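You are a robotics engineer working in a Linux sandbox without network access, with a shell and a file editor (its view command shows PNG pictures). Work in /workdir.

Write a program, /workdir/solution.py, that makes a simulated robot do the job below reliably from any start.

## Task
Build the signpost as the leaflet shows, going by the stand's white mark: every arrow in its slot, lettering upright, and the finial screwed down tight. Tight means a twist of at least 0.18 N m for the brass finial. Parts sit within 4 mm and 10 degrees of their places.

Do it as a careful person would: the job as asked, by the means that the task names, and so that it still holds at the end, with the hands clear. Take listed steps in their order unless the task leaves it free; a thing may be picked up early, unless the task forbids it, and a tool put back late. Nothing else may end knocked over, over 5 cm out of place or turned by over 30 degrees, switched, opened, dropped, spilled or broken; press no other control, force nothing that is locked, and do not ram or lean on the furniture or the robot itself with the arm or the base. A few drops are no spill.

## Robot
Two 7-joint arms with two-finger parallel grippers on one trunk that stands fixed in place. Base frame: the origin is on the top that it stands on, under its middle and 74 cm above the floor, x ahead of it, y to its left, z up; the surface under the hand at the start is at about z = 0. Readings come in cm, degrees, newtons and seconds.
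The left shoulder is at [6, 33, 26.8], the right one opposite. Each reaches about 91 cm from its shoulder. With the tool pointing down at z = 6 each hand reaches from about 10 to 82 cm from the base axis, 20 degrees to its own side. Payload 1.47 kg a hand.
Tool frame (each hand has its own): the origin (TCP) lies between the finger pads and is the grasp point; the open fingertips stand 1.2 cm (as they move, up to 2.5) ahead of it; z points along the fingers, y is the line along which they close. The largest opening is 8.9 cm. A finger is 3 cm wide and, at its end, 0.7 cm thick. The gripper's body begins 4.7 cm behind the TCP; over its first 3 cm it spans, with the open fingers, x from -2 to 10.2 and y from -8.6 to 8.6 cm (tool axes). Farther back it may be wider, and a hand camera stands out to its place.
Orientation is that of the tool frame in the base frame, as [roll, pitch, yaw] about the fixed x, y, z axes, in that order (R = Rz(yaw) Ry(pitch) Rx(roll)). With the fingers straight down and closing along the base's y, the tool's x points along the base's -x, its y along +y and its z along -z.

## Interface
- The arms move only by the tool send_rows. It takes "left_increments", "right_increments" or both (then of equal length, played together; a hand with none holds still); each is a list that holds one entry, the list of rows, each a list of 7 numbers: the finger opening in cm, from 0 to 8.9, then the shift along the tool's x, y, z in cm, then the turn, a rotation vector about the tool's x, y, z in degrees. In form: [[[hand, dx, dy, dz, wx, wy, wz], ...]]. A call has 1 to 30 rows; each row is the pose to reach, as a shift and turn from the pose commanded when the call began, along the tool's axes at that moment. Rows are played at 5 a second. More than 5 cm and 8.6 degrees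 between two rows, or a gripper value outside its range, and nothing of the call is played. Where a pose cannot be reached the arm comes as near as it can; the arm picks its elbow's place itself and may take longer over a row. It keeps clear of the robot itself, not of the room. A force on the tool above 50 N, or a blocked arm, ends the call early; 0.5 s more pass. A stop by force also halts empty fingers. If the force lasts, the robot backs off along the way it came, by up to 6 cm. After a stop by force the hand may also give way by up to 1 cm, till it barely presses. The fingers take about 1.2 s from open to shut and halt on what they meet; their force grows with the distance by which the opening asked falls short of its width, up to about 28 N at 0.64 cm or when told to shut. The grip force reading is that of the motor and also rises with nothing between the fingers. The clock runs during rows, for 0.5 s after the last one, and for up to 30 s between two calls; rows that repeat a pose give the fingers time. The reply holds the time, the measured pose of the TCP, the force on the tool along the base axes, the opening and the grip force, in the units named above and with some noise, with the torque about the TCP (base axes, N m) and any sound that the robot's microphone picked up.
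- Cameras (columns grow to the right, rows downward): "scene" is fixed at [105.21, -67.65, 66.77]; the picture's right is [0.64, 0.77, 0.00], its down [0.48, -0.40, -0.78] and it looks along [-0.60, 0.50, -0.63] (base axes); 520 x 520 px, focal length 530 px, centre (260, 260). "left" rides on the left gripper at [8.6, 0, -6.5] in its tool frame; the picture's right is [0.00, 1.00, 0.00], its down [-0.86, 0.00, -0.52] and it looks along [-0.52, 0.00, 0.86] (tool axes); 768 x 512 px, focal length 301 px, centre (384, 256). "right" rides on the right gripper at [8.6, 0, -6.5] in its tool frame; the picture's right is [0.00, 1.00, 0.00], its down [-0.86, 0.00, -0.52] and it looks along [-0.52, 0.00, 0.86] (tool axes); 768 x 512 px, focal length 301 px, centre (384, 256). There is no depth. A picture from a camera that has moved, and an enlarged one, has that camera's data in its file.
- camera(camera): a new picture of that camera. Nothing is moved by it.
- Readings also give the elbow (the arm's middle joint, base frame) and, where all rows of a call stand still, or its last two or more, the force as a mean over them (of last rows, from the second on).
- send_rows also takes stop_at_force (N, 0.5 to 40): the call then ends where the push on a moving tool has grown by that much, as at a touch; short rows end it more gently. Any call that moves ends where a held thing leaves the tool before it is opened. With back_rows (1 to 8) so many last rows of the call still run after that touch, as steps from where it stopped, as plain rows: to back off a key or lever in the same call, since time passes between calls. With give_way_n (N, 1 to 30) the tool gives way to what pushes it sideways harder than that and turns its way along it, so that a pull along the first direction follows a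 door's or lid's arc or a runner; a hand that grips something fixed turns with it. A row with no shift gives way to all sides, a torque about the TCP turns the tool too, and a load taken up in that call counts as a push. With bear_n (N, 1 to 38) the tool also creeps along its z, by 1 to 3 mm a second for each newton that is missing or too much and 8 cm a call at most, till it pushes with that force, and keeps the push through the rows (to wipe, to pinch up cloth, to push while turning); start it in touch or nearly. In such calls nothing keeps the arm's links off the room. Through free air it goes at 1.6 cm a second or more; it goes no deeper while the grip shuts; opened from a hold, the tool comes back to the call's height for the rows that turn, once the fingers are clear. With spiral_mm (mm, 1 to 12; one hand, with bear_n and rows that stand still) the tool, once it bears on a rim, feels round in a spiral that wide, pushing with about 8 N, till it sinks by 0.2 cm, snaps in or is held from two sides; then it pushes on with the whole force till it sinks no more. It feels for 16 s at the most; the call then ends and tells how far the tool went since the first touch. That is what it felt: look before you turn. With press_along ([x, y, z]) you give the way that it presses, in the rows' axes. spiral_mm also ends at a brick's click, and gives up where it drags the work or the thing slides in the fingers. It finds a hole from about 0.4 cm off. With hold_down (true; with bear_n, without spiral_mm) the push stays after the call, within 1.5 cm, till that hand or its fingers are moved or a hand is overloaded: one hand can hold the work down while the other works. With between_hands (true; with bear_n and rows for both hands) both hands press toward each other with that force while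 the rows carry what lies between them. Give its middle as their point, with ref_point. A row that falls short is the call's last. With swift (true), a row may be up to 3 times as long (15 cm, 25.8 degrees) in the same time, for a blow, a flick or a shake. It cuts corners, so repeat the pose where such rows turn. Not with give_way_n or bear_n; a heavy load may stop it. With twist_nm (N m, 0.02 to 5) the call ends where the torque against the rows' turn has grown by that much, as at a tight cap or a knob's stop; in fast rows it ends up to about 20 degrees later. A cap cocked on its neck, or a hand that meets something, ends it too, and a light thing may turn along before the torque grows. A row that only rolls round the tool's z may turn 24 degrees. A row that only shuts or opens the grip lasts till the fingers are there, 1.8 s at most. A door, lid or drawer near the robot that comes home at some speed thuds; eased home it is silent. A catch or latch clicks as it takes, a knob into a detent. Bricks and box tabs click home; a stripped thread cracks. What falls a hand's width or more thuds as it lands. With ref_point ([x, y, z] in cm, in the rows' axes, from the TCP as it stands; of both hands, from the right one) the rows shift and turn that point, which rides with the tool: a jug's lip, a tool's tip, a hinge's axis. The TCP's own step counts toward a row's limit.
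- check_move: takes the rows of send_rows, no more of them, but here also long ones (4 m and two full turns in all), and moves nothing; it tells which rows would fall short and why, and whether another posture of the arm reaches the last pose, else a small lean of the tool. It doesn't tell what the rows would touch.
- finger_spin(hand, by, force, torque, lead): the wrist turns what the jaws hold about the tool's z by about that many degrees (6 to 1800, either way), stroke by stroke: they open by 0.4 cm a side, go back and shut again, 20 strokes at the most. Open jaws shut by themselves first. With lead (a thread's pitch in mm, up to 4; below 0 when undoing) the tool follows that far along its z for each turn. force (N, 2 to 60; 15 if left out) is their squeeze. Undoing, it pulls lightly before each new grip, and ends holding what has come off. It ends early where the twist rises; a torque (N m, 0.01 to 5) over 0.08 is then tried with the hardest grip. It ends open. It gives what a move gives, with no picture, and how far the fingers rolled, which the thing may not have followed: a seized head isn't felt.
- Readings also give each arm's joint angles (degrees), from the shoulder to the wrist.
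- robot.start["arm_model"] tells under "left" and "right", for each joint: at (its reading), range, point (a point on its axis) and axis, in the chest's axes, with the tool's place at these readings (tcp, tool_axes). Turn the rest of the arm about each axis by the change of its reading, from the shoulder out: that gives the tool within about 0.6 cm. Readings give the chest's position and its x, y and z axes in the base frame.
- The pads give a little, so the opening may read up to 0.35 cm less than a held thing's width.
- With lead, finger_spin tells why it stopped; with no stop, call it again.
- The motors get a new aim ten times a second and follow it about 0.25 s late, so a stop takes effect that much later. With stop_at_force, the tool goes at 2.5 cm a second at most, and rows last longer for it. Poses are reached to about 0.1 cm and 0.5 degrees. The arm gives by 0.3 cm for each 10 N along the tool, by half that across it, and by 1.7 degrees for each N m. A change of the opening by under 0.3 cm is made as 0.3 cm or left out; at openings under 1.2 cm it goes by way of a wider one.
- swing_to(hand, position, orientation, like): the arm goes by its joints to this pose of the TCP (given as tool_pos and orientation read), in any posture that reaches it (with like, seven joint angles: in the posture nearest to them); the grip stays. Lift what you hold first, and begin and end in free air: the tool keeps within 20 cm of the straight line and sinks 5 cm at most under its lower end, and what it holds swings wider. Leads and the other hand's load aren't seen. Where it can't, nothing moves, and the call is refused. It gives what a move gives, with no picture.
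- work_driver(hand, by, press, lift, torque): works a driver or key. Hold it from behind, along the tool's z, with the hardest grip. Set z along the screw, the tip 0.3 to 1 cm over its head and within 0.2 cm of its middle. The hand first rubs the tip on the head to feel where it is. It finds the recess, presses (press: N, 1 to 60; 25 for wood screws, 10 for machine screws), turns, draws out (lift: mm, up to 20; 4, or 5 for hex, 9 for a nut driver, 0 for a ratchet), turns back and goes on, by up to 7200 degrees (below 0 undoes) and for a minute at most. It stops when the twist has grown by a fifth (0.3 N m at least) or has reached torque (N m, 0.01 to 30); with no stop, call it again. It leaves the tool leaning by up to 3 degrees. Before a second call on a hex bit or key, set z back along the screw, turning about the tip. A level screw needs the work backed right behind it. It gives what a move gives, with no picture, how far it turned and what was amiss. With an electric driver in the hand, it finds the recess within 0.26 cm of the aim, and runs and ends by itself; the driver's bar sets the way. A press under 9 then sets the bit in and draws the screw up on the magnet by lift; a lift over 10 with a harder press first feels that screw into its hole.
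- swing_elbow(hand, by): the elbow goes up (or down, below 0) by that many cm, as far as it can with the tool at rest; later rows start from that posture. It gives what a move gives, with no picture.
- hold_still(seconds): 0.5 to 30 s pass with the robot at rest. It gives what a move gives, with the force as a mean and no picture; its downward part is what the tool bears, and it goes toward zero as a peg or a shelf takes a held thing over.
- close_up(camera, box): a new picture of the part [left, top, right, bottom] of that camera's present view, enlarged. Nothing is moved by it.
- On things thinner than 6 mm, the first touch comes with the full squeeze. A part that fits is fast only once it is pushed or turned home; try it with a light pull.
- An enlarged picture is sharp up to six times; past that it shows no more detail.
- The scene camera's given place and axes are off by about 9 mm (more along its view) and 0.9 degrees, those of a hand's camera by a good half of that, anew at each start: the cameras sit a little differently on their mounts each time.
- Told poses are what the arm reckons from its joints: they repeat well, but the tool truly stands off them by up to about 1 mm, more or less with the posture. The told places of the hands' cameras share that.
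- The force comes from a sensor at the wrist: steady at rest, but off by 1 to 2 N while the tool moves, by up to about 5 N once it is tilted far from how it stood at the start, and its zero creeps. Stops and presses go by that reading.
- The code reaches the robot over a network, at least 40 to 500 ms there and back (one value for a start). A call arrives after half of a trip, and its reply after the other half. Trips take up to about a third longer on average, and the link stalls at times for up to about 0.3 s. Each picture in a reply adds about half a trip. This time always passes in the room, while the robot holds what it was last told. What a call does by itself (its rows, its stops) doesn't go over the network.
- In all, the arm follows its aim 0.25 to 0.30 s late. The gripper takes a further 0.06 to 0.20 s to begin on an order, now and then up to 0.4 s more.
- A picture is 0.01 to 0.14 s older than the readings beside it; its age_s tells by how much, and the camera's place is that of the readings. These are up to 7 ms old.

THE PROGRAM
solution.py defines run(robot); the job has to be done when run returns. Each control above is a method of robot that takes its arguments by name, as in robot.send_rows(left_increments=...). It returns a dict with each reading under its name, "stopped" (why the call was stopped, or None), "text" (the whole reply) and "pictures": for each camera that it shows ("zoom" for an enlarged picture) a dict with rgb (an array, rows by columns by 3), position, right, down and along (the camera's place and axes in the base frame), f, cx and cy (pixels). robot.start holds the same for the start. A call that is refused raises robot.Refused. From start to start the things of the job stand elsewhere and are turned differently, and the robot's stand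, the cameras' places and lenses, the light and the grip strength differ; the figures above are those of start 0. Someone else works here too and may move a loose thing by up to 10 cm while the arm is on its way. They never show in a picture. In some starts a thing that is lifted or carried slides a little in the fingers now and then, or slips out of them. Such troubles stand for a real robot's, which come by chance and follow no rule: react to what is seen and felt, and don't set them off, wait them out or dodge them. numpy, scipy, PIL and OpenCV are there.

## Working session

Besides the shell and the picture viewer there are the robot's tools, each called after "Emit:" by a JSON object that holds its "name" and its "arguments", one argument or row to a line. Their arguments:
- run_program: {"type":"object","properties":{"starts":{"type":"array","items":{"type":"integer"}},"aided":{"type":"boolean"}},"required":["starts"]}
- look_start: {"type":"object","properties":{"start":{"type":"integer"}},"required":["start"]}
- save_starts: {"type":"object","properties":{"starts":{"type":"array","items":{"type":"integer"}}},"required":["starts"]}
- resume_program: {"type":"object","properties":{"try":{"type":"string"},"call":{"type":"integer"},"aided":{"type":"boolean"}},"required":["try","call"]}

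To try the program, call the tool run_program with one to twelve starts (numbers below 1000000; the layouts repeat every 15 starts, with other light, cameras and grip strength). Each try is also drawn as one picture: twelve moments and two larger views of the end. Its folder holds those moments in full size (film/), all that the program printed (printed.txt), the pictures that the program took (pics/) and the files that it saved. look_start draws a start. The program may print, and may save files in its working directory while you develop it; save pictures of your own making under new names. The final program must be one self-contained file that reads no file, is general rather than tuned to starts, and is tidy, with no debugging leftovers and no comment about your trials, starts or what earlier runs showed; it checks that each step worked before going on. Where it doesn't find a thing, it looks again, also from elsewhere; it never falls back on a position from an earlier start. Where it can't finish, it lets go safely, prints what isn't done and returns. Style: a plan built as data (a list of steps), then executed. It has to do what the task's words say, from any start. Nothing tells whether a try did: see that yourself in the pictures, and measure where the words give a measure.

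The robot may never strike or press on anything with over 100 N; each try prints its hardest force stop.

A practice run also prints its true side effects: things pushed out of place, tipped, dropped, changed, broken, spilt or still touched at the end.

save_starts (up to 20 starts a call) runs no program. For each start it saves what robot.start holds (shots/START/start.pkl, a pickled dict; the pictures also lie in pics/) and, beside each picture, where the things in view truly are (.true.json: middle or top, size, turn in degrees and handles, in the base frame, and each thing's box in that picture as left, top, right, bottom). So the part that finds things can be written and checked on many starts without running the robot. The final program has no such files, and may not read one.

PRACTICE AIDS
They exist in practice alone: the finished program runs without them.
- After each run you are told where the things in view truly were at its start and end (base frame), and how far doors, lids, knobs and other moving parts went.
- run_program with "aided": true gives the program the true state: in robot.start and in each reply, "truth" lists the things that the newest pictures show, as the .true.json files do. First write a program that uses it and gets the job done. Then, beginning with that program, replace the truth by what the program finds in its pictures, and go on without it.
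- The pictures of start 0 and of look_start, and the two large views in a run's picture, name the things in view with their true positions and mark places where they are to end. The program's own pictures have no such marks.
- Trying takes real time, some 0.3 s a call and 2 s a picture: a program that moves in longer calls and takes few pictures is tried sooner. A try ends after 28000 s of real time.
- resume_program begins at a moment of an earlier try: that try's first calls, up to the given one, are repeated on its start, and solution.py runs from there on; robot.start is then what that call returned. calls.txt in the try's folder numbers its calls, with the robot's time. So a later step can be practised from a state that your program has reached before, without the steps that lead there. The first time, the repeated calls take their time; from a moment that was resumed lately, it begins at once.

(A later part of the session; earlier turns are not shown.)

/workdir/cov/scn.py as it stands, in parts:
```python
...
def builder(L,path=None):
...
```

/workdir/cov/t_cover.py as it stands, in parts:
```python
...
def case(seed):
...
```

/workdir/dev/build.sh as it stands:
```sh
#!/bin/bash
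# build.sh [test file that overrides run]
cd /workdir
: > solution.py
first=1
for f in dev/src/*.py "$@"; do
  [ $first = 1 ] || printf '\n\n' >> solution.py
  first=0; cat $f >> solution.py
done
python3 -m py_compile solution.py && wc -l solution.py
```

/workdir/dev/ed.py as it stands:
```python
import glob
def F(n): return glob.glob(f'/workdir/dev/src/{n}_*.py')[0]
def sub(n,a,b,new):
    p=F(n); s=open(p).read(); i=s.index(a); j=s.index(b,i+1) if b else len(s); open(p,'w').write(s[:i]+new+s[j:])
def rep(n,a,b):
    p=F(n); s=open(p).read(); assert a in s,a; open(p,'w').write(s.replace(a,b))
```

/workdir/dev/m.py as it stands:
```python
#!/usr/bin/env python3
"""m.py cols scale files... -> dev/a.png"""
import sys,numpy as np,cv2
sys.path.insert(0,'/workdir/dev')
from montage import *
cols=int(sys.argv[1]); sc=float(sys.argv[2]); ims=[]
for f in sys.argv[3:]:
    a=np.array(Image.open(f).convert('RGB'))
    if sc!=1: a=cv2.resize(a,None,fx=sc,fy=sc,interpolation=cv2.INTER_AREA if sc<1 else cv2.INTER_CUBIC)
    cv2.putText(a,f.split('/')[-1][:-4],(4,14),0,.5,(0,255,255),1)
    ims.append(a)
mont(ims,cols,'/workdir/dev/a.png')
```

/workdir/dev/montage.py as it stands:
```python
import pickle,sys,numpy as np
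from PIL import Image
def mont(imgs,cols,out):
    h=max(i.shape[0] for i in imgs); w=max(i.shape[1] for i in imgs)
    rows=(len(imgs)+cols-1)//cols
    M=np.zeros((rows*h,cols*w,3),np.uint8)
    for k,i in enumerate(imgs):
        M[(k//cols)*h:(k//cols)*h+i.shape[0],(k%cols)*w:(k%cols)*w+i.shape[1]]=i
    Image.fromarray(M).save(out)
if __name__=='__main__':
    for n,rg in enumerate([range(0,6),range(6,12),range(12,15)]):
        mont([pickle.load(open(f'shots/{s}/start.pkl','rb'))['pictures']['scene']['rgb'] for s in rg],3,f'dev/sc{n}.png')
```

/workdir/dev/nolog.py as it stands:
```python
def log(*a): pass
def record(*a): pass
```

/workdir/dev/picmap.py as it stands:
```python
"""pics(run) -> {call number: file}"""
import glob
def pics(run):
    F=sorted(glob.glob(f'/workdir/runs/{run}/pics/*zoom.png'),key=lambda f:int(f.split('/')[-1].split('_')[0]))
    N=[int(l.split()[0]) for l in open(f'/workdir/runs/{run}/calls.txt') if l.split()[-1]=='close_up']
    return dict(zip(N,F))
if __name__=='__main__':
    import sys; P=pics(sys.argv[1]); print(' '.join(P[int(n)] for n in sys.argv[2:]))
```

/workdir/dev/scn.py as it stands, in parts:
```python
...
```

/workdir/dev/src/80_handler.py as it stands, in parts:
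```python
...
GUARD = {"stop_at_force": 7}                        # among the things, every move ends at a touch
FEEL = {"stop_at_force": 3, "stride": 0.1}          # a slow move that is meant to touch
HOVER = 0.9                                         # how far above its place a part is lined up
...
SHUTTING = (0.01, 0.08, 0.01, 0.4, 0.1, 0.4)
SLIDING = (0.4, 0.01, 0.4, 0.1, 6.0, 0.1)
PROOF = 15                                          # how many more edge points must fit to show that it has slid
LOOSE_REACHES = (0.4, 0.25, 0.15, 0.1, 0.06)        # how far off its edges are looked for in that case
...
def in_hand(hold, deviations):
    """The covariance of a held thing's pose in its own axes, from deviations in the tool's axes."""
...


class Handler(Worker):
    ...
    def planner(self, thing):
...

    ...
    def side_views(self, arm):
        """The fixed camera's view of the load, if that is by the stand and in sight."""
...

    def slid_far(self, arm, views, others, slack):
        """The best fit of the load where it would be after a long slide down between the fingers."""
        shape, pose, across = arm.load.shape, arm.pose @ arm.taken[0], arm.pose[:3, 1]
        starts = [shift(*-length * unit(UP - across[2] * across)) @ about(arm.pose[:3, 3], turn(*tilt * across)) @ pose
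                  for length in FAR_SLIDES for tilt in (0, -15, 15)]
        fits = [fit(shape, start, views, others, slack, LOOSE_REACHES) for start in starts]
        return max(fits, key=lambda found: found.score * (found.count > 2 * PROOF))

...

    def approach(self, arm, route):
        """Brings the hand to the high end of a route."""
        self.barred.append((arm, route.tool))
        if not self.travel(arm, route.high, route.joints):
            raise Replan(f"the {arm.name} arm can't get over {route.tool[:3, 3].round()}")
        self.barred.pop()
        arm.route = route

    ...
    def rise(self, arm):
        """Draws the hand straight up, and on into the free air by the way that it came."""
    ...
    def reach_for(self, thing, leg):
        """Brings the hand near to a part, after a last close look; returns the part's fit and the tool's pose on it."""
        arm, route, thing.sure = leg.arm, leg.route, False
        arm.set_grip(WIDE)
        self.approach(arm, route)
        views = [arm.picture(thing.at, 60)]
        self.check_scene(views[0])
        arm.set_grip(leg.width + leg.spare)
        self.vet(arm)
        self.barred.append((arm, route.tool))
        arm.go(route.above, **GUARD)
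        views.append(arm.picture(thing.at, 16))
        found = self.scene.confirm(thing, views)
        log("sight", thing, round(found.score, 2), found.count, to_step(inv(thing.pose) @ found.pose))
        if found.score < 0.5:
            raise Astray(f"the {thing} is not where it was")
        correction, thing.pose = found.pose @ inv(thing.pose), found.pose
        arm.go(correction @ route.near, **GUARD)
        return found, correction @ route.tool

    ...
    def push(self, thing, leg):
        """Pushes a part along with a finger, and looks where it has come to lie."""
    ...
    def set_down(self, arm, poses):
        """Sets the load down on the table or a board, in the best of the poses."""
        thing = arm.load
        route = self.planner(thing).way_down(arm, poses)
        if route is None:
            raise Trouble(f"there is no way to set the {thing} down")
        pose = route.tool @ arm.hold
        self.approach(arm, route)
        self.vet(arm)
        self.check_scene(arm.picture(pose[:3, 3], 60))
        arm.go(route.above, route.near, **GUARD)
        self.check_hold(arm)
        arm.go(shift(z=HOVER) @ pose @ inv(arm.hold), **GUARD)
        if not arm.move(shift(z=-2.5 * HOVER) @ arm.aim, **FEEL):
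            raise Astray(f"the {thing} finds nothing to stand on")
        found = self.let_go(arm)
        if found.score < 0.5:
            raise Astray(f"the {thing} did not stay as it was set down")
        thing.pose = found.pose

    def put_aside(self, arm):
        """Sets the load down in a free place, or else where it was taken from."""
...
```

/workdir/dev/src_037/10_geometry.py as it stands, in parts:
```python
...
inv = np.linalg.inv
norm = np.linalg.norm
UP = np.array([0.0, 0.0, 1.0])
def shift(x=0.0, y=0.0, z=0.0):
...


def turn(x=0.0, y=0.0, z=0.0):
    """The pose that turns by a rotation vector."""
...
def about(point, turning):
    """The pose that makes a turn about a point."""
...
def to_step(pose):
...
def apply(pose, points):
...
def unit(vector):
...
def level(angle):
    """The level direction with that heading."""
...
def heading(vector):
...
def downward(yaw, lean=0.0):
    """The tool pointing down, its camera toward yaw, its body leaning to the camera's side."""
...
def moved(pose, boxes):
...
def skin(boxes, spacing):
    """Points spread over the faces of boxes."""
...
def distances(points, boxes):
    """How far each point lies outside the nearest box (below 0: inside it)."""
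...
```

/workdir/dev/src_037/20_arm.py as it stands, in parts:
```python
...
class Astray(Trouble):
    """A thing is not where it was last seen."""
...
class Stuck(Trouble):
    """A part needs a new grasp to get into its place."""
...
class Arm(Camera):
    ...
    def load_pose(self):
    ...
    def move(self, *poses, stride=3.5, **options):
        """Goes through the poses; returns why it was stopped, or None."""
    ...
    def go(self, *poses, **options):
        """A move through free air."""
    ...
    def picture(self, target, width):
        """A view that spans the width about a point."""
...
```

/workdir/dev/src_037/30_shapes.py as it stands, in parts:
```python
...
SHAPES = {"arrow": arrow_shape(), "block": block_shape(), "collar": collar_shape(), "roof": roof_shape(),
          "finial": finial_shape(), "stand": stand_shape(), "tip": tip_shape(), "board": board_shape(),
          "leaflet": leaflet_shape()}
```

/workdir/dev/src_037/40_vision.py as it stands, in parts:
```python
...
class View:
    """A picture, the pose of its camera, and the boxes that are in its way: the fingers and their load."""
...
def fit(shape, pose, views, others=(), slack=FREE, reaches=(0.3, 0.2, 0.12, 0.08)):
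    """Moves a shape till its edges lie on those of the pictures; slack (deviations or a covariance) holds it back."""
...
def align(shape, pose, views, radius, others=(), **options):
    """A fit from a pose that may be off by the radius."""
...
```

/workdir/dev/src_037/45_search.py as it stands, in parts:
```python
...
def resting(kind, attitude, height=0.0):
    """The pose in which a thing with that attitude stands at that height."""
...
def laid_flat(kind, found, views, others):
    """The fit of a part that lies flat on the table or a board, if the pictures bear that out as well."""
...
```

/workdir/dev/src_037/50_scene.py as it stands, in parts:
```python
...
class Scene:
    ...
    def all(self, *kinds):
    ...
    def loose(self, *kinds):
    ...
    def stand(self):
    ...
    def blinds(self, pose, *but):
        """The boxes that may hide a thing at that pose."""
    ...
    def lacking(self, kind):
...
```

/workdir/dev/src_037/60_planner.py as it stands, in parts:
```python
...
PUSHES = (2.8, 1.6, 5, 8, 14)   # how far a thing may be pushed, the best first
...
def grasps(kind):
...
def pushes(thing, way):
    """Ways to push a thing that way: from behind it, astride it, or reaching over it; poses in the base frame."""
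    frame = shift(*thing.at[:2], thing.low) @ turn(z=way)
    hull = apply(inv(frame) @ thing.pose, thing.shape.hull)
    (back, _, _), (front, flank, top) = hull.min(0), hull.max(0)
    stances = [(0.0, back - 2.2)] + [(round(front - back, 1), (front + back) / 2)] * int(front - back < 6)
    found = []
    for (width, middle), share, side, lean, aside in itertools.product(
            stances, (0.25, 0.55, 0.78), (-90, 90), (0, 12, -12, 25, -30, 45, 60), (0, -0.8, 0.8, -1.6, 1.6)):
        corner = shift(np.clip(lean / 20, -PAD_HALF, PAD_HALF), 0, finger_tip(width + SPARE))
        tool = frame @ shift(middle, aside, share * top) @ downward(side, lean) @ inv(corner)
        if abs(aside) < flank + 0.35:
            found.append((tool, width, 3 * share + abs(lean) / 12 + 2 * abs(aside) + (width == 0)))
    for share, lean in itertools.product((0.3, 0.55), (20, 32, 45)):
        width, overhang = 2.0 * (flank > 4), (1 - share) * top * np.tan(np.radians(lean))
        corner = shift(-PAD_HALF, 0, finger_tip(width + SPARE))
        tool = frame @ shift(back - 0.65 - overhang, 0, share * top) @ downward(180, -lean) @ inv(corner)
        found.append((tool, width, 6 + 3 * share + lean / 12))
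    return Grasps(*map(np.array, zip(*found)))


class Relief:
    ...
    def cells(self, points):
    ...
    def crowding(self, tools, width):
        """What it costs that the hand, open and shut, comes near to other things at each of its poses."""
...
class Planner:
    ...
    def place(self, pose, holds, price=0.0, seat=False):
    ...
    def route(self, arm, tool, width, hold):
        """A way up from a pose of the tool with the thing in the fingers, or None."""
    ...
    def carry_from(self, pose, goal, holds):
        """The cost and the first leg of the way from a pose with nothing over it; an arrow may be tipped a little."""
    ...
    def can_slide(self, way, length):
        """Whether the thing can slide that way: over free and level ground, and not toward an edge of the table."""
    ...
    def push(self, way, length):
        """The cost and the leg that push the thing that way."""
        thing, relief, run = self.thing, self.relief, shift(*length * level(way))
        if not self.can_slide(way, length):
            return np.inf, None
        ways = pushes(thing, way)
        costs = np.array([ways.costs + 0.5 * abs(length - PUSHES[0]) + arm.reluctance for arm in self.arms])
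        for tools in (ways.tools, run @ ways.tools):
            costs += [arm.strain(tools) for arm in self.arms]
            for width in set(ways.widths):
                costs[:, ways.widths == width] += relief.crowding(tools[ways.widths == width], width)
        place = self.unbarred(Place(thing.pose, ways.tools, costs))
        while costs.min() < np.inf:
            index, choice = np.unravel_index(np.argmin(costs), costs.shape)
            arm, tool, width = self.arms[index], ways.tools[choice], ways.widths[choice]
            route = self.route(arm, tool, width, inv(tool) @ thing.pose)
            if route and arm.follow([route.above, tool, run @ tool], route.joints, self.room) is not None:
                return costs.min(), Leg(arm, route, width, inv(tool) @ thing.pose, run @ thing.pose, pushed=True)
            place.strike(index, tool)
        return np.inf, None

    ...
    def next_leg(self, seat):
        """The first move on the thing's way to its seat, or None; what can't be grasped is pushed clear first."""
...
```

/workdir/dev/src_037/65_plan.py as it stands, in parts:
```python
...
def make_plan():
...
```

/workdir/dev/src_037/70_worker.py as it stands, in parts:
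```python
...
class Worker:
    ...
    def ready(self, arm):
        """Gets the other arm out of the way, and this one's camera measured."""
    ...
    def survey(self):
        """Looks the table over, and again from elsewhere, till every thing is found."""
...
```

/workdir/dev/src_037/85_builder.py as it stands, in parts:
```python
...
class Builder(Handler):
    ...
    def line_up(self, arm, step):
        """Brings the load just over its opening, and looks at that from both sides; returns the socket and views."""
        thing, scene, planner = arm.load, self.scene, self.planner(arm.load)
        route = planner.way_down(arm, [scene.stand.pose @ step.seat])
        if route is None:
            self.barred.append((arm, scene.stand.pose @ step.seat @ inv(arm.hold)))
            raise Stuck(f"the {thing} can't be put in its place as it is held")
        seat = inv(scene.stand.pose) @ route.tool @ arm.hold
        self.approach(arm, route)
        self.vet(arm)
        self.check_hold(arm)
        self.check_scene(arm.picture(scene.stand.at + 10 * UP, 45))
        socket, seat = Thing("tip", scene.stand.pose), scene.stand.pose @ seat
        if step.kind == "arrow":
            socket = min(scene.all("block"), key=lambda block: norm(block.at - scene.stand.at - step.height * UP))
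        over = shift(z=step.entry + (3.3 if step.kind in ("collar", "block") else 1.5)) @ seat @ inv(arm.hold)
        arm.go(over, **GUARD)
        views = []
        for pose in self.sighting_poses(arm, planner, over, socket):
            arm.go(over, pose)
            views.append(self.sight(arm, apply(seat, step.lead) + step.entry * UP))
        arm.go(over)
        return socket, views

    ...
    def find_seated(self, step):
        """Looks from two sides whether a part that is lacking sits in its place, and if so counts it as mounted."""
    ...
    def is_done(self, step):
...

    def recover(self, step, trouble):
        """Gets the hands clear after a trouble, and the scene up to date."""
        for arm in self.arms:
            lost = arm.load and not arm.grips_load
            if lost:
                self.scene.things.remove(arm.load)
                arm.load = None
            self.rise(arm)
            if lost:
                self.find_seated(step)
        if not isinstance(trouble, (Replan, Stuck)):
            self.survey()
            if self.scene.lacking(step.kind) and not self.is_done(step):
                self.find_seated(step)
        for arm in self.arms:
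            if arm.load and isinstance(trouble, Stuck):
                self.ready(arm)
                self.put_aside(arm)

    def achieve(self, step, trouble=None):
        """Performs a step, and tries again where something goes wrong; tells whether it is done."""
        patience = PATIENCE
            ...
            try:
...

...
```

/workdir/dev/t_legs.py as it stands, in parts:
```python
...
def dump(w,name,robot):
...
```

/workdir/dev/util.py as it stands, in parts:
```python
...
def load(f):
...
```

View /workdir/dev/a.png

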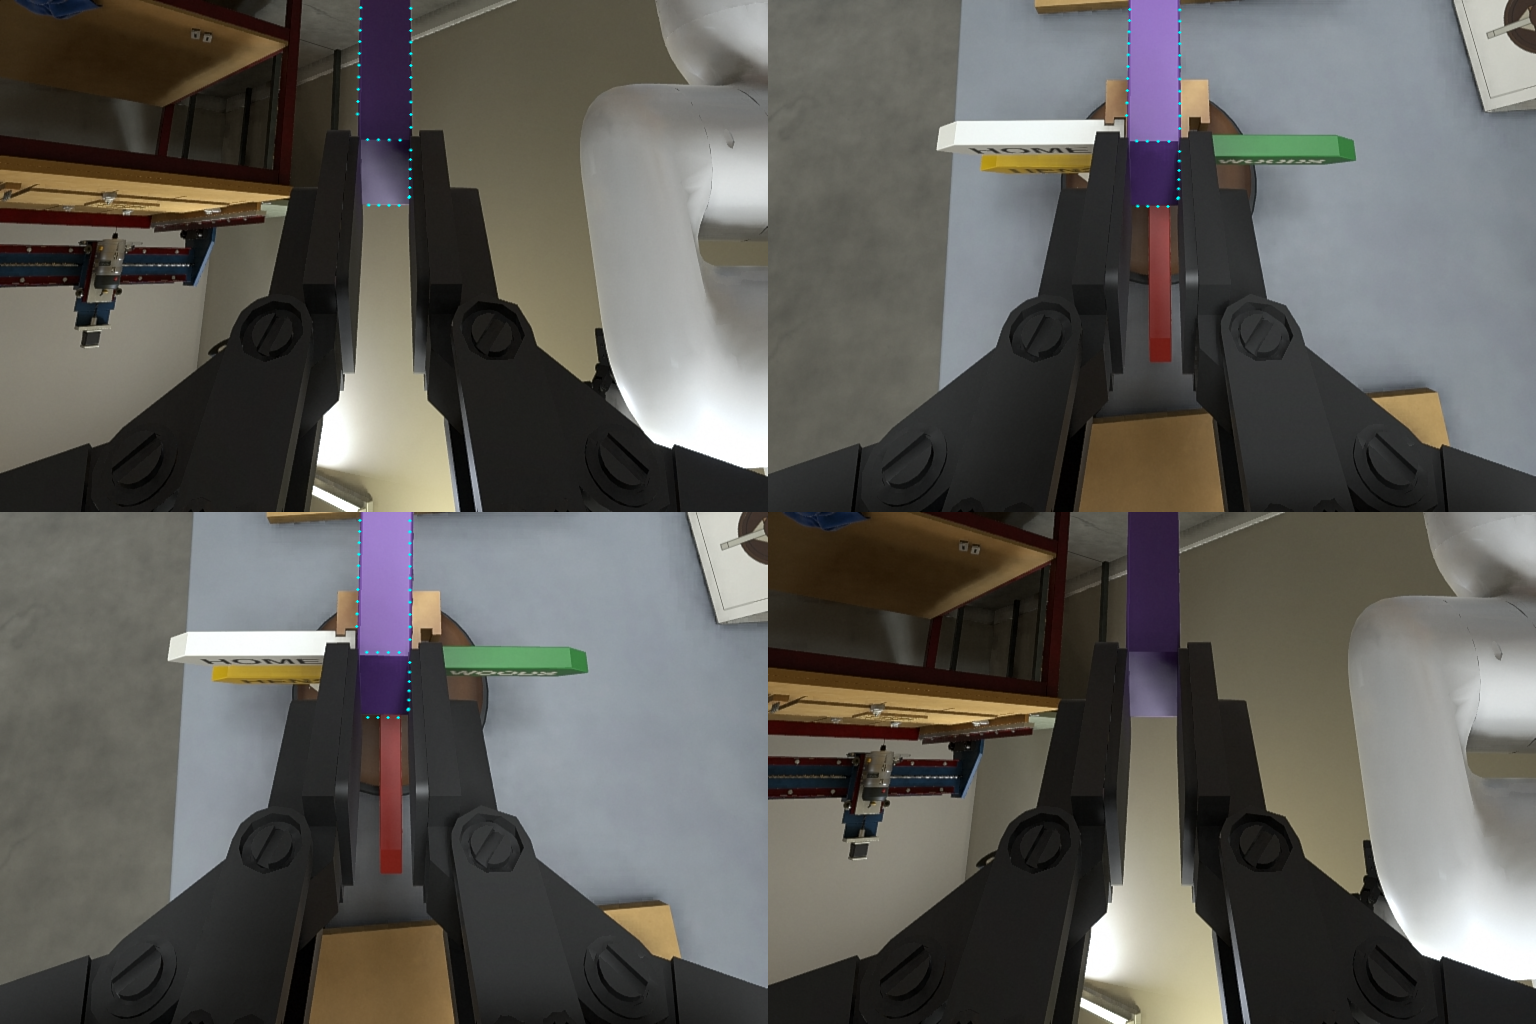

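```bash
cd /workdir/dev && cat > p2.py <<'EOF'
from ed import *
sub('80','    def slid_far(','    def approach(','''    def slid_near(self, arm, found, views, others, slack):
        """The best fit of the load where it would be after a short slide or a turn between the fingers."""
        for x, z, tilt in itertools.product((0, -0.6, 0.6), (0, 0.5, -0.5, 1.0), (0, -12, 12)):
            start = arm.pose @ shift(x, 0, z + 1) @ turn(y=tilt) @ shift(z=-1) @ arm.taken[0]
            other = fit(arm.load.shape, start, views, others, slack, LOOSE_REACHES)
            found = other if other.score > found.score + 0.02 else found
            if found.score > 0.68:
                break
        return found

    def slid_far(self, arm, views, others, slack):
        """The best fit of the load where it would be after a long slide down between the fingers."""
        shape, pose, across = arm.load.shape, arm.pose @ arm.taken[0], arm.pose[:3, 1]
        starts = [shift(*-length * unit(UP - across[2] * across)) @ about(arm.pose[:3, 3], turn(*tilt * across)) @ pose
                  for length in FAR_SLIDES for tilt in (0, -15, 15)]
        fits = [fit(shape, start, views, others, slack, LOOSE_REACHES) for start in starts]
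        return max(fits, key=lambda found: found.score * (found.count > 2 * PROOF))

    def check_hold(self, arm, view=None):
        """Measures how the load sits in the fingers."""
        thing, (hold, doubt) = arm.load, arm.taken
        if not arm.grips_load:
            raise Astray(f"the {thing} is no longer in the fingers")
        views = [view or arm.picture(arm.load_pose[:3, 3], 17), *self.side_views(arm)]
        views[0].load, views[0].swell = [], 0.03
        others, slack = self.scene.blinds(arm.load_pose, thing), doubt + in_hand(hold, SLIDING)
        found = fit(thing.shape, arm.pose @ hold, views, others, doubt, (0.2, 0.12, 0.08, 0.06))
        slid = self.slid_near(arm, found, views, others, slack)
        far = self.slid_far(arm, views, others, slack) if slid.score < 0.65 else slid
        log("hold", thing, len(views), round(found.score, 2), found.count, to_step(inv(arm.pose) @ found.pose @ inv(hold)),
            "loose", round(slid.score, 2), to_step(inv(arm.pose) @ slid.pose @ inv(hold)), "far", round(far.score, 2))
        record(self, arm, views, others)
        hanging = far.score > max(slid.score + 0.15, 0.72)
        if hanging or (slid.score > 0.6 and (slid.score - found.score) * slid.count > PROOF):
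            log("SLID")
            found = far if hanging else slid
            arm.taken = inv(arm.pose) @ found.pose, found.doubt + in_hand(hold, SHUTTING)
        if found.count > 2 * PROOF:
            arm.hold = inv(arm.pose) @ found.pose
        views[0].load, views[0].swell = moved(arm.load_pose, thing.shape.bulk), arm.lens.swell
        if hanging:
            raise Stuck(f"the {thing} has slid far in the fingers")

''')
rep('80','''        arm.go(route.above, route.near, **GUARD)
        self.check_hold(arm)
        arm.go(shift(z=HOVER) @ pose @ inv(arm.hold), **GUARD)
        if not arm.move(shift(z=-2.5 * HOVER) @ arm.aim, **FEEL):
            raise Astray(f"the {thing} finds nothing to stand on")
''','''        arm.go(route.above, **GUARD)
        if not arm.move(route.near, **GUARD):
            self.check_hold(arm)
            hover = shift(z=HOVER) @ pose @ inv(arm.hold)
            if not (arm.move(hover, **GUARD) or arm.move(shift(z=-3.3 * HOVER) @ arm.aim, **FEEL)):
                raise Astray(f"the {thing} finds nothing to stand on")
''')
rep('85','''        arm.go(over, **GUARD)
        views = []
''','''        if arm.move(over, **GUARD):
            raise Stuck(f"the {thing} does not get over its place as it is held")
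        views = []
''')
EOF
python3 p2.py && cd .. && dev/build.sh dev/nolog.py; grep -h "was stopped" runs/03*/printed.txt | cut -c1-200 | sort | uniq -c
```

```text
2461 solution.py
      2 black arrow at 19.5 cm: the right arm was stopped: stopped (right hand): the held thing left the tool; the commanded pose is now the measured one
      1 black arrow at 19.5 cm: the right arm was stopped: stopped in row 6 (right hand): the held thing left the tool; the commanded pose is now the measured one
      1 block at 12.5 cm: the right arm was stopped: stopped in row 10 (right hand): the held thing left the tool; the commanded pose is now the measured one
      1 block at 12.5 cm: the right arm was stopped: stopped in row 12 (right hand): the held thing left the tool; the commanded pose is now the measured one
      2 block at 12.5 cm: the right arm was stopped: stopped in row 6 (right hand): the held thing left the tool; the commanded pose is now the measured one
      1 block at 15.9 cm: the right arm was stopped: stopped in row 15 (right hand): the held thing left the tool; the commanded pose is now the measured one
      1 block at 15.9 cm: the right arm was stopped: stopped in row 2 (right hand): the force on the tool changed by as much as was asked; the commanded pose now lies on the row's line, as far along as the to
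      1 block at 19.3 cm: the right arm was stopped: stopped in row 10 (right hand): the held thing left the tool; the commanded pose is now the measured one
      1 block at 19.3 cm: the right arm was stopped: stopped in row 11 (right hand): the held thing left the tool; the commanded pose is now the measured one
      1 block at 9.1 cm: the right arm was stopped: stopped in row 1 (right hand): the force on the tool changed by as much as was asked; the commanded pose now lies on the row's line, as far along as the too
      1 block at 9.1 cm: the right arm was stopped: stopped in row 12 (right hand): the held thing left the tool; the commanded pose is now the measured one
      1 block at 9.1 cm: the right arm was stopped: stopped in row 5 (right hand): the held thing left the tool; the commanded pose is now the measured one
      1 blue arrow at 9.3 cm: the right arm was stopped: stopped in row 10 (right hand): the held thing left the tool; the commanded pose is now the measured one
      1 collar at 5.4 cm: the right arm was stopped: stopped in row 15 (right hand): the held thing left the tool; the commanded pose is now the measured one
      1 collar at 5.4 cm: the right arm was stopped: stopped in row 8 (right hand): the held thing left the tool; the commanded pose is now the measured one
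      1 finial at 24.0 cm: the left arm was stopped: stopped in row 6 (left hand): the held thing left the tool; the commanded pose is now the measured one
      1 finial at 24.0 cm: the right arm was stopped: stopped (right hand): the held thing left the tool; the commanded pose is now the measured one
      1 finial at 24.0 cm: the right arm was stopped: stopped in row 6 (right hand): the held thing left the tool; the commanded pose is now the measured one
      1 finial at 24.0 cm: the right arm was stopped: stopped in row 9 (right hand): the held thing left the tool; the commanded pose is now the measured one
      1 green arrow at 12.7 cm: the right arm was stopped: stopped in row 15 (right hand): the held thing left the tool; the commanded pose is now the measured one
      1 pink arrow at 19.5 cm: the right arm was stopped: stopped in row 14 (right hand): the held thing left the tool; the commanded pose is now the measured one
      1 purple arrow at 16.1 cm: the right arm was stopped: stopped (right hand): the held thing left the tool; the commanded pose is now the measured one
      1 purple arrow at 16.1 cm: the right arm was stopped: stopped in row 13 (right hand): the held thing left the tool; the commanded pose is now the measured one
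      1 purple arrow at 16.1 cm: the right arm was stopped: stopped in row 2 (right hand): the force on the tool changed by as much as was asked; the commanded pose now lies on the row's line, as far along as
      2 purple arrow at 16.1 cm: the right arm was stopped: stopped in row 3 (right hand): the force on the tool changed by as much as was asked; the commanded pose now lies on the row's line, as far along as
      1 roof at 21.7 cm: the left arm was stopped: out of reach
```

```bash
cd /workdir/dev && cat > p3.py <<'EOF'
from ed import *
sub('85','    def recover(','    def achieve(','''    def recover(self, step, trouble):
        """Gets the hands clear after a trouble, and the scene up to date."""
        lost = [arm for arm in self.arms if arm.load and not arm.grips_load]
        for arm in lost:
            self.scene.things.remove(arm.load)
            arm.load = None
        for arm in self.arms:
            self.rise(arm)
        if lost:
            self.find_seated(step)
        if lost or not isinstance(trouble, (Replan, Stuck)):
            self.survey()
            if self.scene.lacking(step.kind) and not self.is_done(step):
                self.find_seated(step)
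        for arm in self.arms:
            if arm.load and isinstance(trouble, Stuck):
                self.ready(arm)
                self.put_aside(arm)

''')
EOF
python3 p3.py && cd .. && dev/build.sh dev/nolog.py; cat runs/037_start206/printed.txt | cut -c1-200; cat dev/t_cover.py
```

```text
2461 solution.py
red arrow at 9.3 cm: the finial is not where it was
purple arrow at 16.1 cm: the right arm was stopped: stopped in row 3 (right hand): the force on the tool changed by as much as was asked; the commanded pose now lies on the row's line, as far along as
purple arrow at 16.1 cm: the right arm was stopped: stopped in row 3 (right hand): the force on the tool changed by as much as was asked; the commanded pose now lies on the row's line, as far along as
purple arrow at 16.1 cm: the right arm was stopped: stopped (right hand): the held thing left the tool; the commanded pose is now the measured one
purple arrow at 16.1 cm: the right arm was stopped: stopped in row 2 (right hand): the force on the tool changed by as much as was asked; the commanded pose now lies on the row's line, as far along as
purple arrow at 16.1 cm: there is no way to take hold of the purple arrow
purple arrow at 16.1 cm: there is no way to take hold of the purple arrow
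purple arrow at 16.1 cm: there is no way to take hold of the purple arrow
purple arrow at 16.1 cm: there is no way to take hold of the purple arrow
not done: purple arrow at 16.1 cm
not done: block at 19.3 cm
not done: pink arrow at 19.5 cm
not done: black arrow at 19.5 cm
not done: roof at 21.7 cm
not done: finial at 24.0 cm
"""random landings: t_cover.py first count"""
import sys; sys.path.insert(0,'/workdir/dev')
from scn import *
def case(seed):
    rng=np.random.default_rng(seed); L=seed%15; w=builder(L); sc=w.scene; plan=make_plan(); k=rng.integers(len(plan))
    for step in plan[:k+1]:
        things=[t for t in sc.loose(step.kind) if t.colour==step.colour]
        if not things: return None
        th=min(things,key=lambda t:norm(t.at-sc.stand.at)); seat=sc.stand.pose@step.seat
        if step is not plan[k]: th.pose,th.seat=seat,step.seat
    p0=th.at.copy(); sc.things.remove(th)
    front=min(apply(b.pose,b.shape.hull).dot(BEHIND).min() for b in sc.all('board'))
    for _ in range(200):
        p=p0+rng.uniform(0,.8)*(sc.stand.at-p0)+rng.normal(0,8,3); lying=LYING[th.kind][rng.integers(len(LYING[th.kind]))][0]
        if th.kind=='arrow': lying=turn(x=rng.choice([90,-90,90,-90,0,180]))
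        for z in (0,BOARD_TOP):
            pose=shift(*p[:2])@turn(z=rng.uniform(0,360))@resting(th.kind,lying,z); pts=apply(pose,skin(th.shape.bulk,.5))+.15*UP
            under=distances(pts*[1,1,0]+UP,[b for t in sc.all('board') for b in moved(t.pose,t.shape.bulk)])
            if distances(pts,sc.bulk()).min()>0 and (z==0 or (under<0).mean()>.7) and p@BEHIND>front-4 and min(norm((p-a.pivots[0])[:2]) for a in w.arms)>12:
                if seed>=2000:
                    d=level(rng.uniform(0,360)); n=next((n for n in range(1,100) if distances(pts+.1*n*d,sc.bulk()).min()<0.03),None)
                    if n is None or z: continue
                    pose=shift(*.1*(n-1)*d)@pose
                    if pose[:3,3]@BEHIND<front-4: continue
                th.pose=pose; sc.things.append(th); return w,th,step,seat,L
def solve(w,th,seat):
    line=''
    for n in range(5):
        t0=time.time(); p=w.planner(th); leg=p.next_leg(seat)
        if leg is None: return line+f' NO WAY {time.time()-t0:.0f}s'
        line+=f' | {leg.arm.name[0]}{" PUSH" if leg.pushed else ""} c{p.cost:.0f} {time.time()-t0:.0f}s'
        if leg.stage is None: return line
        th.pose=leg.stage
    return line+' ENDLESS'
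if __name__=='__main__':
    seeds=range(int(sys.argv[1]),int(sys.argv[1])+int(sys.argv[2])) if sys.argv[1]!='-' else map(int,sys.argv[2:])
    for seed in seeds:
        c=case(seed)
        if c:
            w,th,step,seat,L=c; print(seed,f'L{L}',step,th.at,f'slant {slant(th.pose):.0f} stand {norm((th.at-w.scene.stand.at)[:2]):.0f}',end=' '); print(solve(w,th,seat),flush=True)
    import resource; print(resource.getrusage(0).ru_maxrss//1000,'MB')
```

```bash
cd /workdir && ls runs/037_start206; ls runs/037_start206/film | head -20; ls runs/037_start206/pics | tail -3; grep -n "" runs/037_start206/calls.txt | sed -n 505,600p | cut -d: -f2- | awk '{printf "%s; ", $0}'
```

```text
calls.txt
film
film.png
pics
printed.txt
solution.py
00_0s.png
01_36s.png
02_102s.png
03_149s.png
04_242s.png
05_345s.png
06_539s.png
07_753s.png
08_932s.png
09_1098s.png
10_1353s.png
11_1541s.png
739_zoom.png
742_zoom.json
742_zoom.png
505 1155.8 s close_up; 506 1156.8 s close_up; 507 1160.8 s send_rows; 508 1164.1 s send_rows; 509 1167.1 s swing_to; 510 1167.7 s close_up; 511 1170.4 s swing_to; 512 1171.1 s close_up; 513 1173.0 s swing_to; 514 1173.7 s close_up; 515 1175.8 s swing_to; 516 1176.5 s close_up; 517 1178.8 s swing_to; 518 1179.4 s close_up; 519 1182.6 s swing_to; 520 1184.9 s swing_to; 521 1185.6 s close_up; 522 1188.4 s swing_to; 523 1190.0 s swing_to; 524 1195.4 s swing_to; 525 1196.1 s close_up; 526 1202.3 s swing_to; 527 1202.9 s close_up; 528 1205.9 s send_rows; 529 1209.6 s swing_to; 530 1210.3 s close_up; 531 1212.2 s swing_to; 532 1212.8 s close_up; 533 1215.6 s swing_to; 534 1216.2 s close_up; 535 1218.2 s swing_to; 536 1218.8 s close_up; 537 1221.8 s swing_to; 538 1222.4 s close_up; 539 1224.8 s swing_to; 540 1226.9 s swing_to; 541 1227.6 s close_up; 542 1230.2 s swing_to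; 543 1233.0 s swing_to; 544 1233.7 s close_up; 545 1240.6 s swing_to; 546 1241.3 s close_up; 547 1244.4 s swing_to; 548 1247.2 s swing_to; 549 1247.8 s close_up; 550 1250.3 s send_rows; 551 1252.4 s swing_to; 552 1253.1 s close_up; 553 1256.0 s send_rows; 554 1256.3 s check_move; 555 1265.2 s send_rows; 556 1265.8 s close_up; 557 1269.2 s send_rows; 558 1271.8 s send_rows; 559 1284.3 s send_rows; 560 1287.1 s send_rows; 561 1290.1 s swing_to; 562 1290.7 s close_up; 563 1293.4 s swing_to; 564 1294.1 s close_up; 565 1296.2 s swing_to; 566 1296.8 s close_up; 567 1299.6 s swing_to; 568 1300.2 s close_up; 569 1303.2 s swing_to; 570 1303.8 s close_up; 571 1307.0 s swing_to; 572 1309.9 s swing_to; 573 1310.5 s close_up; 574 1313.1 s swing_to; 575 1316.0 s swing_to; 576 1316.6 s close_up; 577 1321.2 s swing_to; 578 1321.9 s close_up; 579 1325.0 s swing_to; 580 1327.8 s swing_to; 581 1328.4 s close_up; 582 1332.4 s swing_to; 583 1335.2 s swing_to; 584 1339.7 s swing_to; 585 1340.3 s close_up; 586 1343.2 s swing_to; 587 1343.8 s close_up; 588 1347.1 s swing_to; 589 1347.7 s close_up; 590 1349.5 s swing_to; 591 1350.1 s close_up; 592 1353.0 s swing_to; 593 1353.7 s close_up; 594 1356.4 s swing_to; 595 1357.1 s close_up; 596 1359.3 s send_rows; 597 1361.5 s swing_to; 598 1362.2 s close_up; 599 1365.6 s send_rows; 600 1366.0 s check_move; 
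```

```bash
cd /workdir && sed -n 600,612p runs/037_start206/calls.txt | awk '{printf "%s; ", $0}'; cd dev; python3 picmap.py 037_start206 552 556 598 602; python3 m.py 2 0.8 $(python3 picmap.py 037_start206 552 556 598 602)
```

```text
600 1366.0 s check_move; 601 1374.8 s send_rows; 602 1375.5 s close_up; 603 1378.7 s send_rows; 604 1381.0 s send_rows; 605 1384.1 s send_rows; 606 1385.2 s send_rows; 607 1397.5 s send_rows; 608 1401.9 s swing_to; 609 1404.1 s send_rows; 610 1407.3 s swing_to; 611 1408.0 s close_up; 612 1410.7 s swing_to; /workdir/runs/037_start206/pics/609_zoom.png /workdir/runs/037_start206/pics/613_zoom.png /workdir/runs/037_start206/pics/657_zoom.png /workdir/runs/037_start206/pics/661_zoom.png
```

View /workdir/dev/a.png

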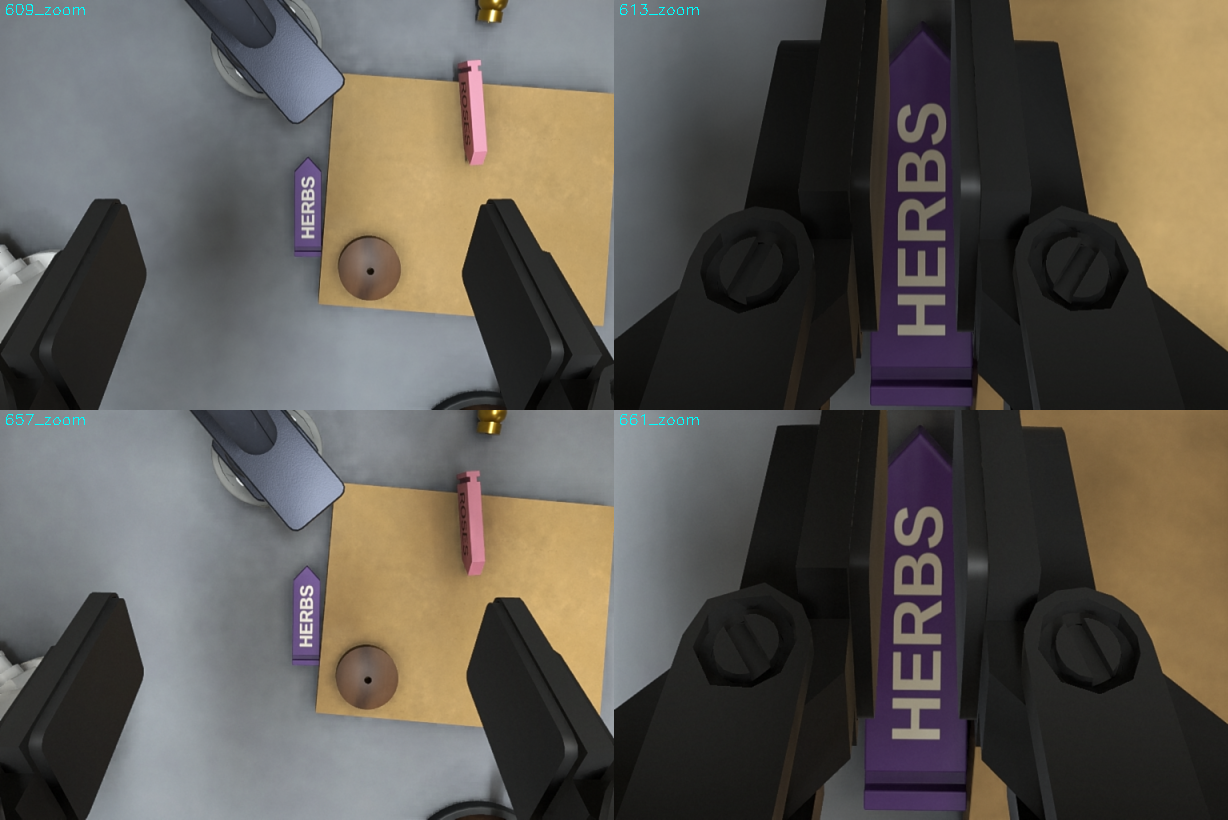

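```bash
cd /workdir/dev && (timeout 560 python3 t_cover.py 2000 70 > /tmp/c1.txt 2>&1 &  timeout 560 python3 t_cover.py 2100 70 > /tmp/c2.txt 2>&1; wait); cat /tmp/c1.txt /tmp/c2.txt | wc -l; cat /tmp/c1.txt /tmp/c2.txt | grep -c PUSH;  cat /tmp/c1.txt /tmp/c2.txt | grep -E "NO WAY|ENDLESS|MB|Error"
```

```text
139
29
2007 L12 orange arrow at 12.7 cm [37.5 -1.2  0.6] slant 90 stand 12  NO WAY 0s
2014 L4 orange arrow at 12.7 cm [37.5 -8.6  1.3] slant 0 stand 9  NO WAY 0s
2026 L1 black arrow at 19.5 cm [ 53.4 -17.5   0.6] slant 90 stand 9  NO WAY 7s
2031 L6 white arrow at 16.1 cm [19.2 -1.8  0.6] slant 90 stand 18  | l PUSH c73 1s NO WAY 1s
2040 L0 white arrow at 16.1 cm [ 58.5 -15.3   0.6] slant 90 stand 10  NO WAY 1s
2048 L8 roof at 21.7 cm [ 40.  -22.8   0.7] slant 180 stand 11  NO WAY 3s
2057 L2 purple arrow at 16.1 cm [ 51.  -22.6   0.6] slant 90 stand 12  NO WAY 0s
2058 L3 white arrow at 16.1 cm [ 43.4 -16.9   1.3] slant 180 stand 8  NO WAY 1s
2068 L13 purple arrow at 16.1 cm [ 53.3 -18.6   0.6] slant 90 stand 9  NO WAY 1s
348 MB
2133 L3 pink arrow at 19.5 cm [41.9  0.9  0.6] slant 90 stand 10  NO WAY 1s
2136 L6 finial at 24.0 cm [29.9  4.4  1.3] slant 84 stand 9  NO WAY 2s
345 MB
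```

```bash
cd /workdir/dev && cat > e206c.py <<'EOF'
from scn import *
import picmap,t_cover
np.set_printoptions(precision=2)
w=builder(11); sc=w.scene; P=picmap.pics('037_start206'); arm=w.right; m=arm.mount; arm.mount=None
plan=make_plan(); k=[i for i,s in enumerate(plan) if s.colour=='purple'][0]
for step in plan[:k+1]:
    things=[t for t in sc.loose(step.kind) if t.colour==step.colour]
    th=min(things,key=lambda t:norm(t.at-sc.stand.at)); seat=sc.stand.pose@step.seat
    if step is not plan[k]: th.pose,th.seat=seat,step.seat
V={n:View(load(P[n]),arm) for n in (552,556,598,602)}
tool={n:V[n].told@inv(arm.lens.told) for n in V}
for n in V: print(n,tool[n][:3,3],tool[n][:3,2],tool[n][:3,0])
for n in (552,598):
  best=max((align(SHAPES['arrow'],shift(15.3,-8.3)@turn(z=y)@resting('arrow',turn(x=r)),[V[n]],1.5,slack=(.3,.3,.3,3,3,3)) for y in range(90,180,6) for r in (90,-90)),key=lambda f:f.score)
  print(best.score,best.pose[:3,3],heading(best.pose[:3,0]),best.pose[:3,1])
  b=min(sc.all('board'),key=lambda b:norm(b.at-best.pose[:3,3])); f=align(b.shape,b.pose,[V[n]],1.5,slack=(0.3,0.3,0.05,0.05,0.05,0.5),reaches=(.4,.3,.2,.12)); print('board',f.score,f.pose[:3,3]-b.at); b.pose=f.pose
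th.pose=laid_flat('arrow',best,[V[598]],()).pose; arm.mount=m
print('gaps',distances(apply(th.pose,[(x,0,z) for x in(-4.7,3.4) for z in (-1.3,1.3)]),b.bulk))
pickle.dump(dict(things=[vars(t) for t in sc.things],mounts=[a.mount for a in w.arms]),open('scenes/x206.pkl','wb'))
for i in range(4):
    p=w.planner(th); leg=p.next_leg(seat)
    if not leg: print('none'); break
    T=leg.route.tool
    print(leg.arm.name,leg.pushed,p.cost,leg.width,'tool in arrow',(inv(th.pose)@T)[:3,3],T[:3,2],'run',leg.stage[:3,3]-th.at, p.relief.crowding(T[None],leg.width))
    w.barred.append((leg.arm,T))
EOF
python3 e206c.py
```

```text
552 [ 9.96 -3.53 32.07] [-0.4   0.34 -0.85] [-0.64  0.55  0.53]
556 [ 9.95 -3.5  12.08] [-0.4   0.34 -0.85] [-0.64  0.55  0.53]
598 [ 9.94 -3.62 31.9 ] [-0.4   0.34 -0.85] [-0.64  0.56  0.53]
602 [ 9.82 -3.58 11.92] [-0.4   0.35 -0.85] [-0.64  0.56  0.53]
0.6145378134029947 [14.32 -7.31  0.74] 139.34287919296526 [-0.    0.04  1.  ]
board 0.7281908904030068 [-0.15  0.06 -0.01]
0.6395706850190838 [13.89 -7.75  0.79] 139.23335197891188 [ 0.03 -0.01 -1.  ]
board 0.6812455473692425 [-0.14 -0.39 -0.  ]
gaps [-0.04  2.55  0.62  3.21]
right True 77.28661156389515 0.0 tool in arrow [ 5.76 -2.65  0.  ] [-0.4   0.35 -0.85] run [ 1.21 -1.05  0.  ] [2.7]
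left True 78.48564826472214 0.0 tool in arrow [ 5.76 -2.65  0.  ] [-0.4   0.35 -0.85] run [ 1.21 -1.05  0.  ] [2.7]
right True 79.80622118191172 0.0 tool in arrow [ 5.13 -2.86  0.  ] [-0.53  0.46 -0.71] run [ 1.21 -1.05  0.  ] [2.]
left True 81.22519819103591 0.0 tool in arrow [ 5.13 -2.86  0.  ] [-0.53  0.46 -0.71] run [ 1.21 -1.05  0.  ] [2.]
```

```bash
cd /workdir/dev && cat > p4.py <<'EOF'
from ed import *
rep('60','''    for share, lean in itertools.product((0.3, 0.55), (20, 32, 45)):
''','''    for share, lean, aside in itertools.product((0.3, 0.55), (20, 32, 45), (0, -0.6, 0.6)):
''')
rep('60','''shift(back - 0.65 - overhang, 0, share * top) @ downward(180, -lean) @ inv(corner)
        found.append((tool, width, 6 + 3 * share + lean / 12))''','''shift(back - 0.65 - overhang, aside, share * top) @ downward(180, -lean) @ inv(corner)
        found.append((tool, width, 6 + 3 * share + lean / 12 + abs(aside)))''')
rep('60','''        """The cost and the leg that push the thing that way."""
        thing, relief, run = self.thing, self.relief, shift(*length * level(way))
        if not self.can_slide(way, length):
            return np.inf, None
''','''        """The cost and the leg that push the thing that way, or nearly so where it would run into something."""
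        way = next((way + veer for veer in (0, 4, -4, 9, -9) if self.can_slide(way + veer, length)), None)
        if way is None:
            return np.inf, None
        thing, relief, run = self.thing, self.relief, shift(*length * level(way))
''')
EOF
python3 p4.py && cd .. && dev/build.sh dev/nolog.py && cd dev && time python3 e206c.py | tail -4; python3 t_cover.py - 2007 2014 2026 2031 2040 2048 2057 2058 2068 2133 2136 75 90 131 1018 1035
```

```text
2462 solution.py
right True 33.30776783364777 0.0 tool in arrow [ 6.05 -2.89  0.18] [-0.24  0.24 -0.94] run [ 5.66 -5.66  0.  ] [0.8]
left True 34.42510807473704 0.0 tool in arrow [ 6.05 -2.89  0.18] [-0.24  0.24 -0.94] run [ 5.66 -5.66  0.  ] [0.8]
right True 36.10882269133451 0.0 tool in arrow [ 5.15 -2.86  0.24] [-0.5   0.5  -0.71] run [ 5.66 -5.66  0.  ] [0.1]
left True 36.29599889403503 0.0 tool in arrow [ 5.59 -2.95  0.21] [-0.37  0.37 -0.85] run [ 5.66 -5.66  0.  ] [0.1]
2007 L12 orange arrow at 12.7 cm [37.5 -1.2  0.6] slant 90 stand 12  NO WAY 3s
2014 L4 orange arrow at 12.7 cm [37.5 -8.6  1.3] slant 0 stand 9  NO WAY 1s
2026 L1 black arrow at 19.5 cm [ 53.4 -17.5   0.6] slant 90 stand 9  NO WAY 9s
2031 L6 white arrow at 16.1 cm [19.2 -1.8  0.6] slant 90 stand 18  | l PUSH c73 1s NO WAY 1s
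2040 L0 white arrow at 16.1 cm [ 58.5 -15.3   0.6] slant 90 stand 10  NO WAY 1s
2048 L8 roof at 21.7 cm [ 40.  -22.8   0.7] slant 180 stand 11  | r PUSH c31 8s | r c14 1s | r c3 0s
2057 L2 purple arrow at 16.1 cm [ 51.  -22.6   0.6] slant 90 stand 12  NO WAY 1s
2058 L3 white arrow at 16.1 cm [ 43.4 -16.9   1.3] slant 180 stand 8  NO WAY 1s
2068 L13 purple arrow at 16.1 cm [ 53.3 -18.6   0.6] slant 90 stand 9  NO WAY 1s
2133 L3 pink arrow at 19.5 cm [41.9  0.9  0.6] slant 90 stand 10  NO WAY 1s
2136 L6 finial at 24.0 cm [29.9  4.4  1.3] slant 84 stand 9  NO WAY 5s
75 L0 purple arrow at 16.1 cm [ 81.1 -30.    0.6] slant 90 stand 36  | r PUSH c103 9s NO WAY 8s
90 L0 purple arrow at 16.1 cm [ 82.2 -30.    0.6] slant 90 stand 37  NO WAY 8s
131 L11 green arrow at 12.7 cm [ 52.8 -21.9   0.6] slant 90 stand 14  | r PUSH c57 7s | r c20 6s | r c13 6s | r c3 0s
1018 L13 roof at 21.7 cm [39.6 -3.7  0.7] slant 180 stand 11  | r PUSH c26 9s | r c14 1s | r c5 0s
1035 L0 blue arrow at 9.3 cm [ 66.4 -17.6   1.3] slant 180 stand 18  | r c21 5s | r c12 5s | r c4 0s
309 MB
real	0m38.737s
user	0m38.591s
sys	0m0.296s
```

```bash
cd /workdir && for f in runs/02[5-9]*/log.txt runs/03*/log.txt; do grep -H -B3 "held thing left" $f | grep -E "^[^ ]*[0-9]+ (send_rows|swing_to|finger).*held thing left" | sed -E 's/runs\/([0-9a-z_]+)\/log.txt:([0-9]+) ([a-z_]+) .*-> (\[[^]]*\]).*(stopped[^(]*).*/\1 \2 \3 \4 \5/' ; done | cut -c1-100; grep -h "no longer in the fingers" runs/03*/printed.txt | wc -l
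```

```text
026_start5 3 send_rows [6.56, 6.51, 4.96] stopped in row 1 
026_start5 11 send_rows [6.55, 6.46, 5.04] stopped in row 3 
029_start18 416 send_rows [33.03, 5.62, 22.97] stopped in row 3 
030_start40 305 send_rows [37.84, 8.11, 14.27] stopped in row 6 
030_start40 675 swing_to [60.94, -24.6, 31.56] stopped 
030_start44 646 swing_to [25.76, 8.91, 31.83] stopped 
031_start46 64 send_rows [61.17, -22.15, 30.86] stopped in row 15 
034_start112 68 send_rows [61.16, -22.07, 18.95] stopped in row 8 
034_start112 145 send_rows [57.05, -25.91, 12.85] stopped in row 5 
034_start112 738 send_rows [15.71, -3.93, 13.91] stopped in row 6 
034_start112 822 send_rows [25.5, 8.57, 19.52] stopped in row 9 
034_start112 882 send_rows [25.64, 8.81, 14.44] stopped in row 6 
034_start116 110 send_rows [56.15, -26.22, 26.07] stopped in row 12 
034_start122 330 send_rows [61.73, -40.55, 29.89] stopped in row 15 
034_start122 570 send_rows [50.41, -34.46, 21.98] stopped in row 10 
034_start122 686 swing_to [60.49, -25.55, 30.2] stopped 
035_start116 644 send_rows [64.18, -35.94, 13.93] stopped in row 6 
035_start160 569 send_rows [80.82, -26.62, 3.6] stopped in row 1 
0
```

```bash
cd /workdir/dev && cat > e2031.py <<'EOF'
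from t_cover import *
w,th,step,seat,L=case(int(sys.argv[1])); p=w.planner(th)
H=np.minimum(p.relief.heights,6)/6*200
img=np.dstack([H]*3).astype(np.uint8)
c=p.relief.cells(apply(th.pose,skin(th.shape.bulk,.1))); img[c[:,0],c[:,1]]=(255,0,0)
c=p.relief.cells(apply(th.pose,[[4.5,0,0]]))[0]; img[c[0]-2:c[0]+3,c[1]-2:c[1]+3]=(0,255,0)
Image.fromarray(img[200:,200:1000][::-1,::-1]).save('a.png')
ways=heading(th.pose[:3,np.argmin(np.abs(th.pose[2,:3]))])+np.arange(0,360,90)
goal=p.place(seat,grasps('arrow'),seat=True)
for way in ways:
  for l in PUSHES:
    c,leg=p.push(way,l); print(round(way),l,[int(p.can_slide(way+v,l)) for v in (0,4,-4,9,-9)],round(c,1),leg and round(p.carry_from(leg.stage,goal,grasps('arrow'))[0],1))
EOF
python3 e2031.py 2031
```

```text
42 2.8 [1, 1, 1, 1, 1] 12.8 inf
42 1.6 [1, 1, 1, 1, 1] 13.4 inf
42 5 [1, 1, 1, 0, 1] 14.5 inf
42 8 [1, 1, 1, 0, 1] inf None
42 14 [1, 1, 1, 0, 1] inf None
132 2.8 [0, 0, 0, 0, 0] inf None
132 1.6 [0, 0, 0, 0, 0] inf None
132 5 [0, 0, 0, 0, 0] inf None
132 8 [0, 0, 0, 0, 0] inf None
132 14 [0, 0, 0, 0, 0] inf None
222 2.8 [1, 1, 1, 1, 0] 5.9 inf
222 1.6 [1, 1, 1, 1, 0] 6.5 inf
222 5 [0, 0, 0, 0, 0] inf None
222 8 [0, 0, 0, 0, 0] inf None
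222 14 [0, 0, 0, 0, 0] inf None
312 2.8 [1, 1, 1, 1, 1] inf None
312 1.6 [1, 1, 1, 1, 1] inf None
312 5 [1, 1, 1, 1, 1] inf None
312 8 [1, 1, 1, 1, 1] inf None
312 14 [1, 1, 1, 1, 1] inf None
```

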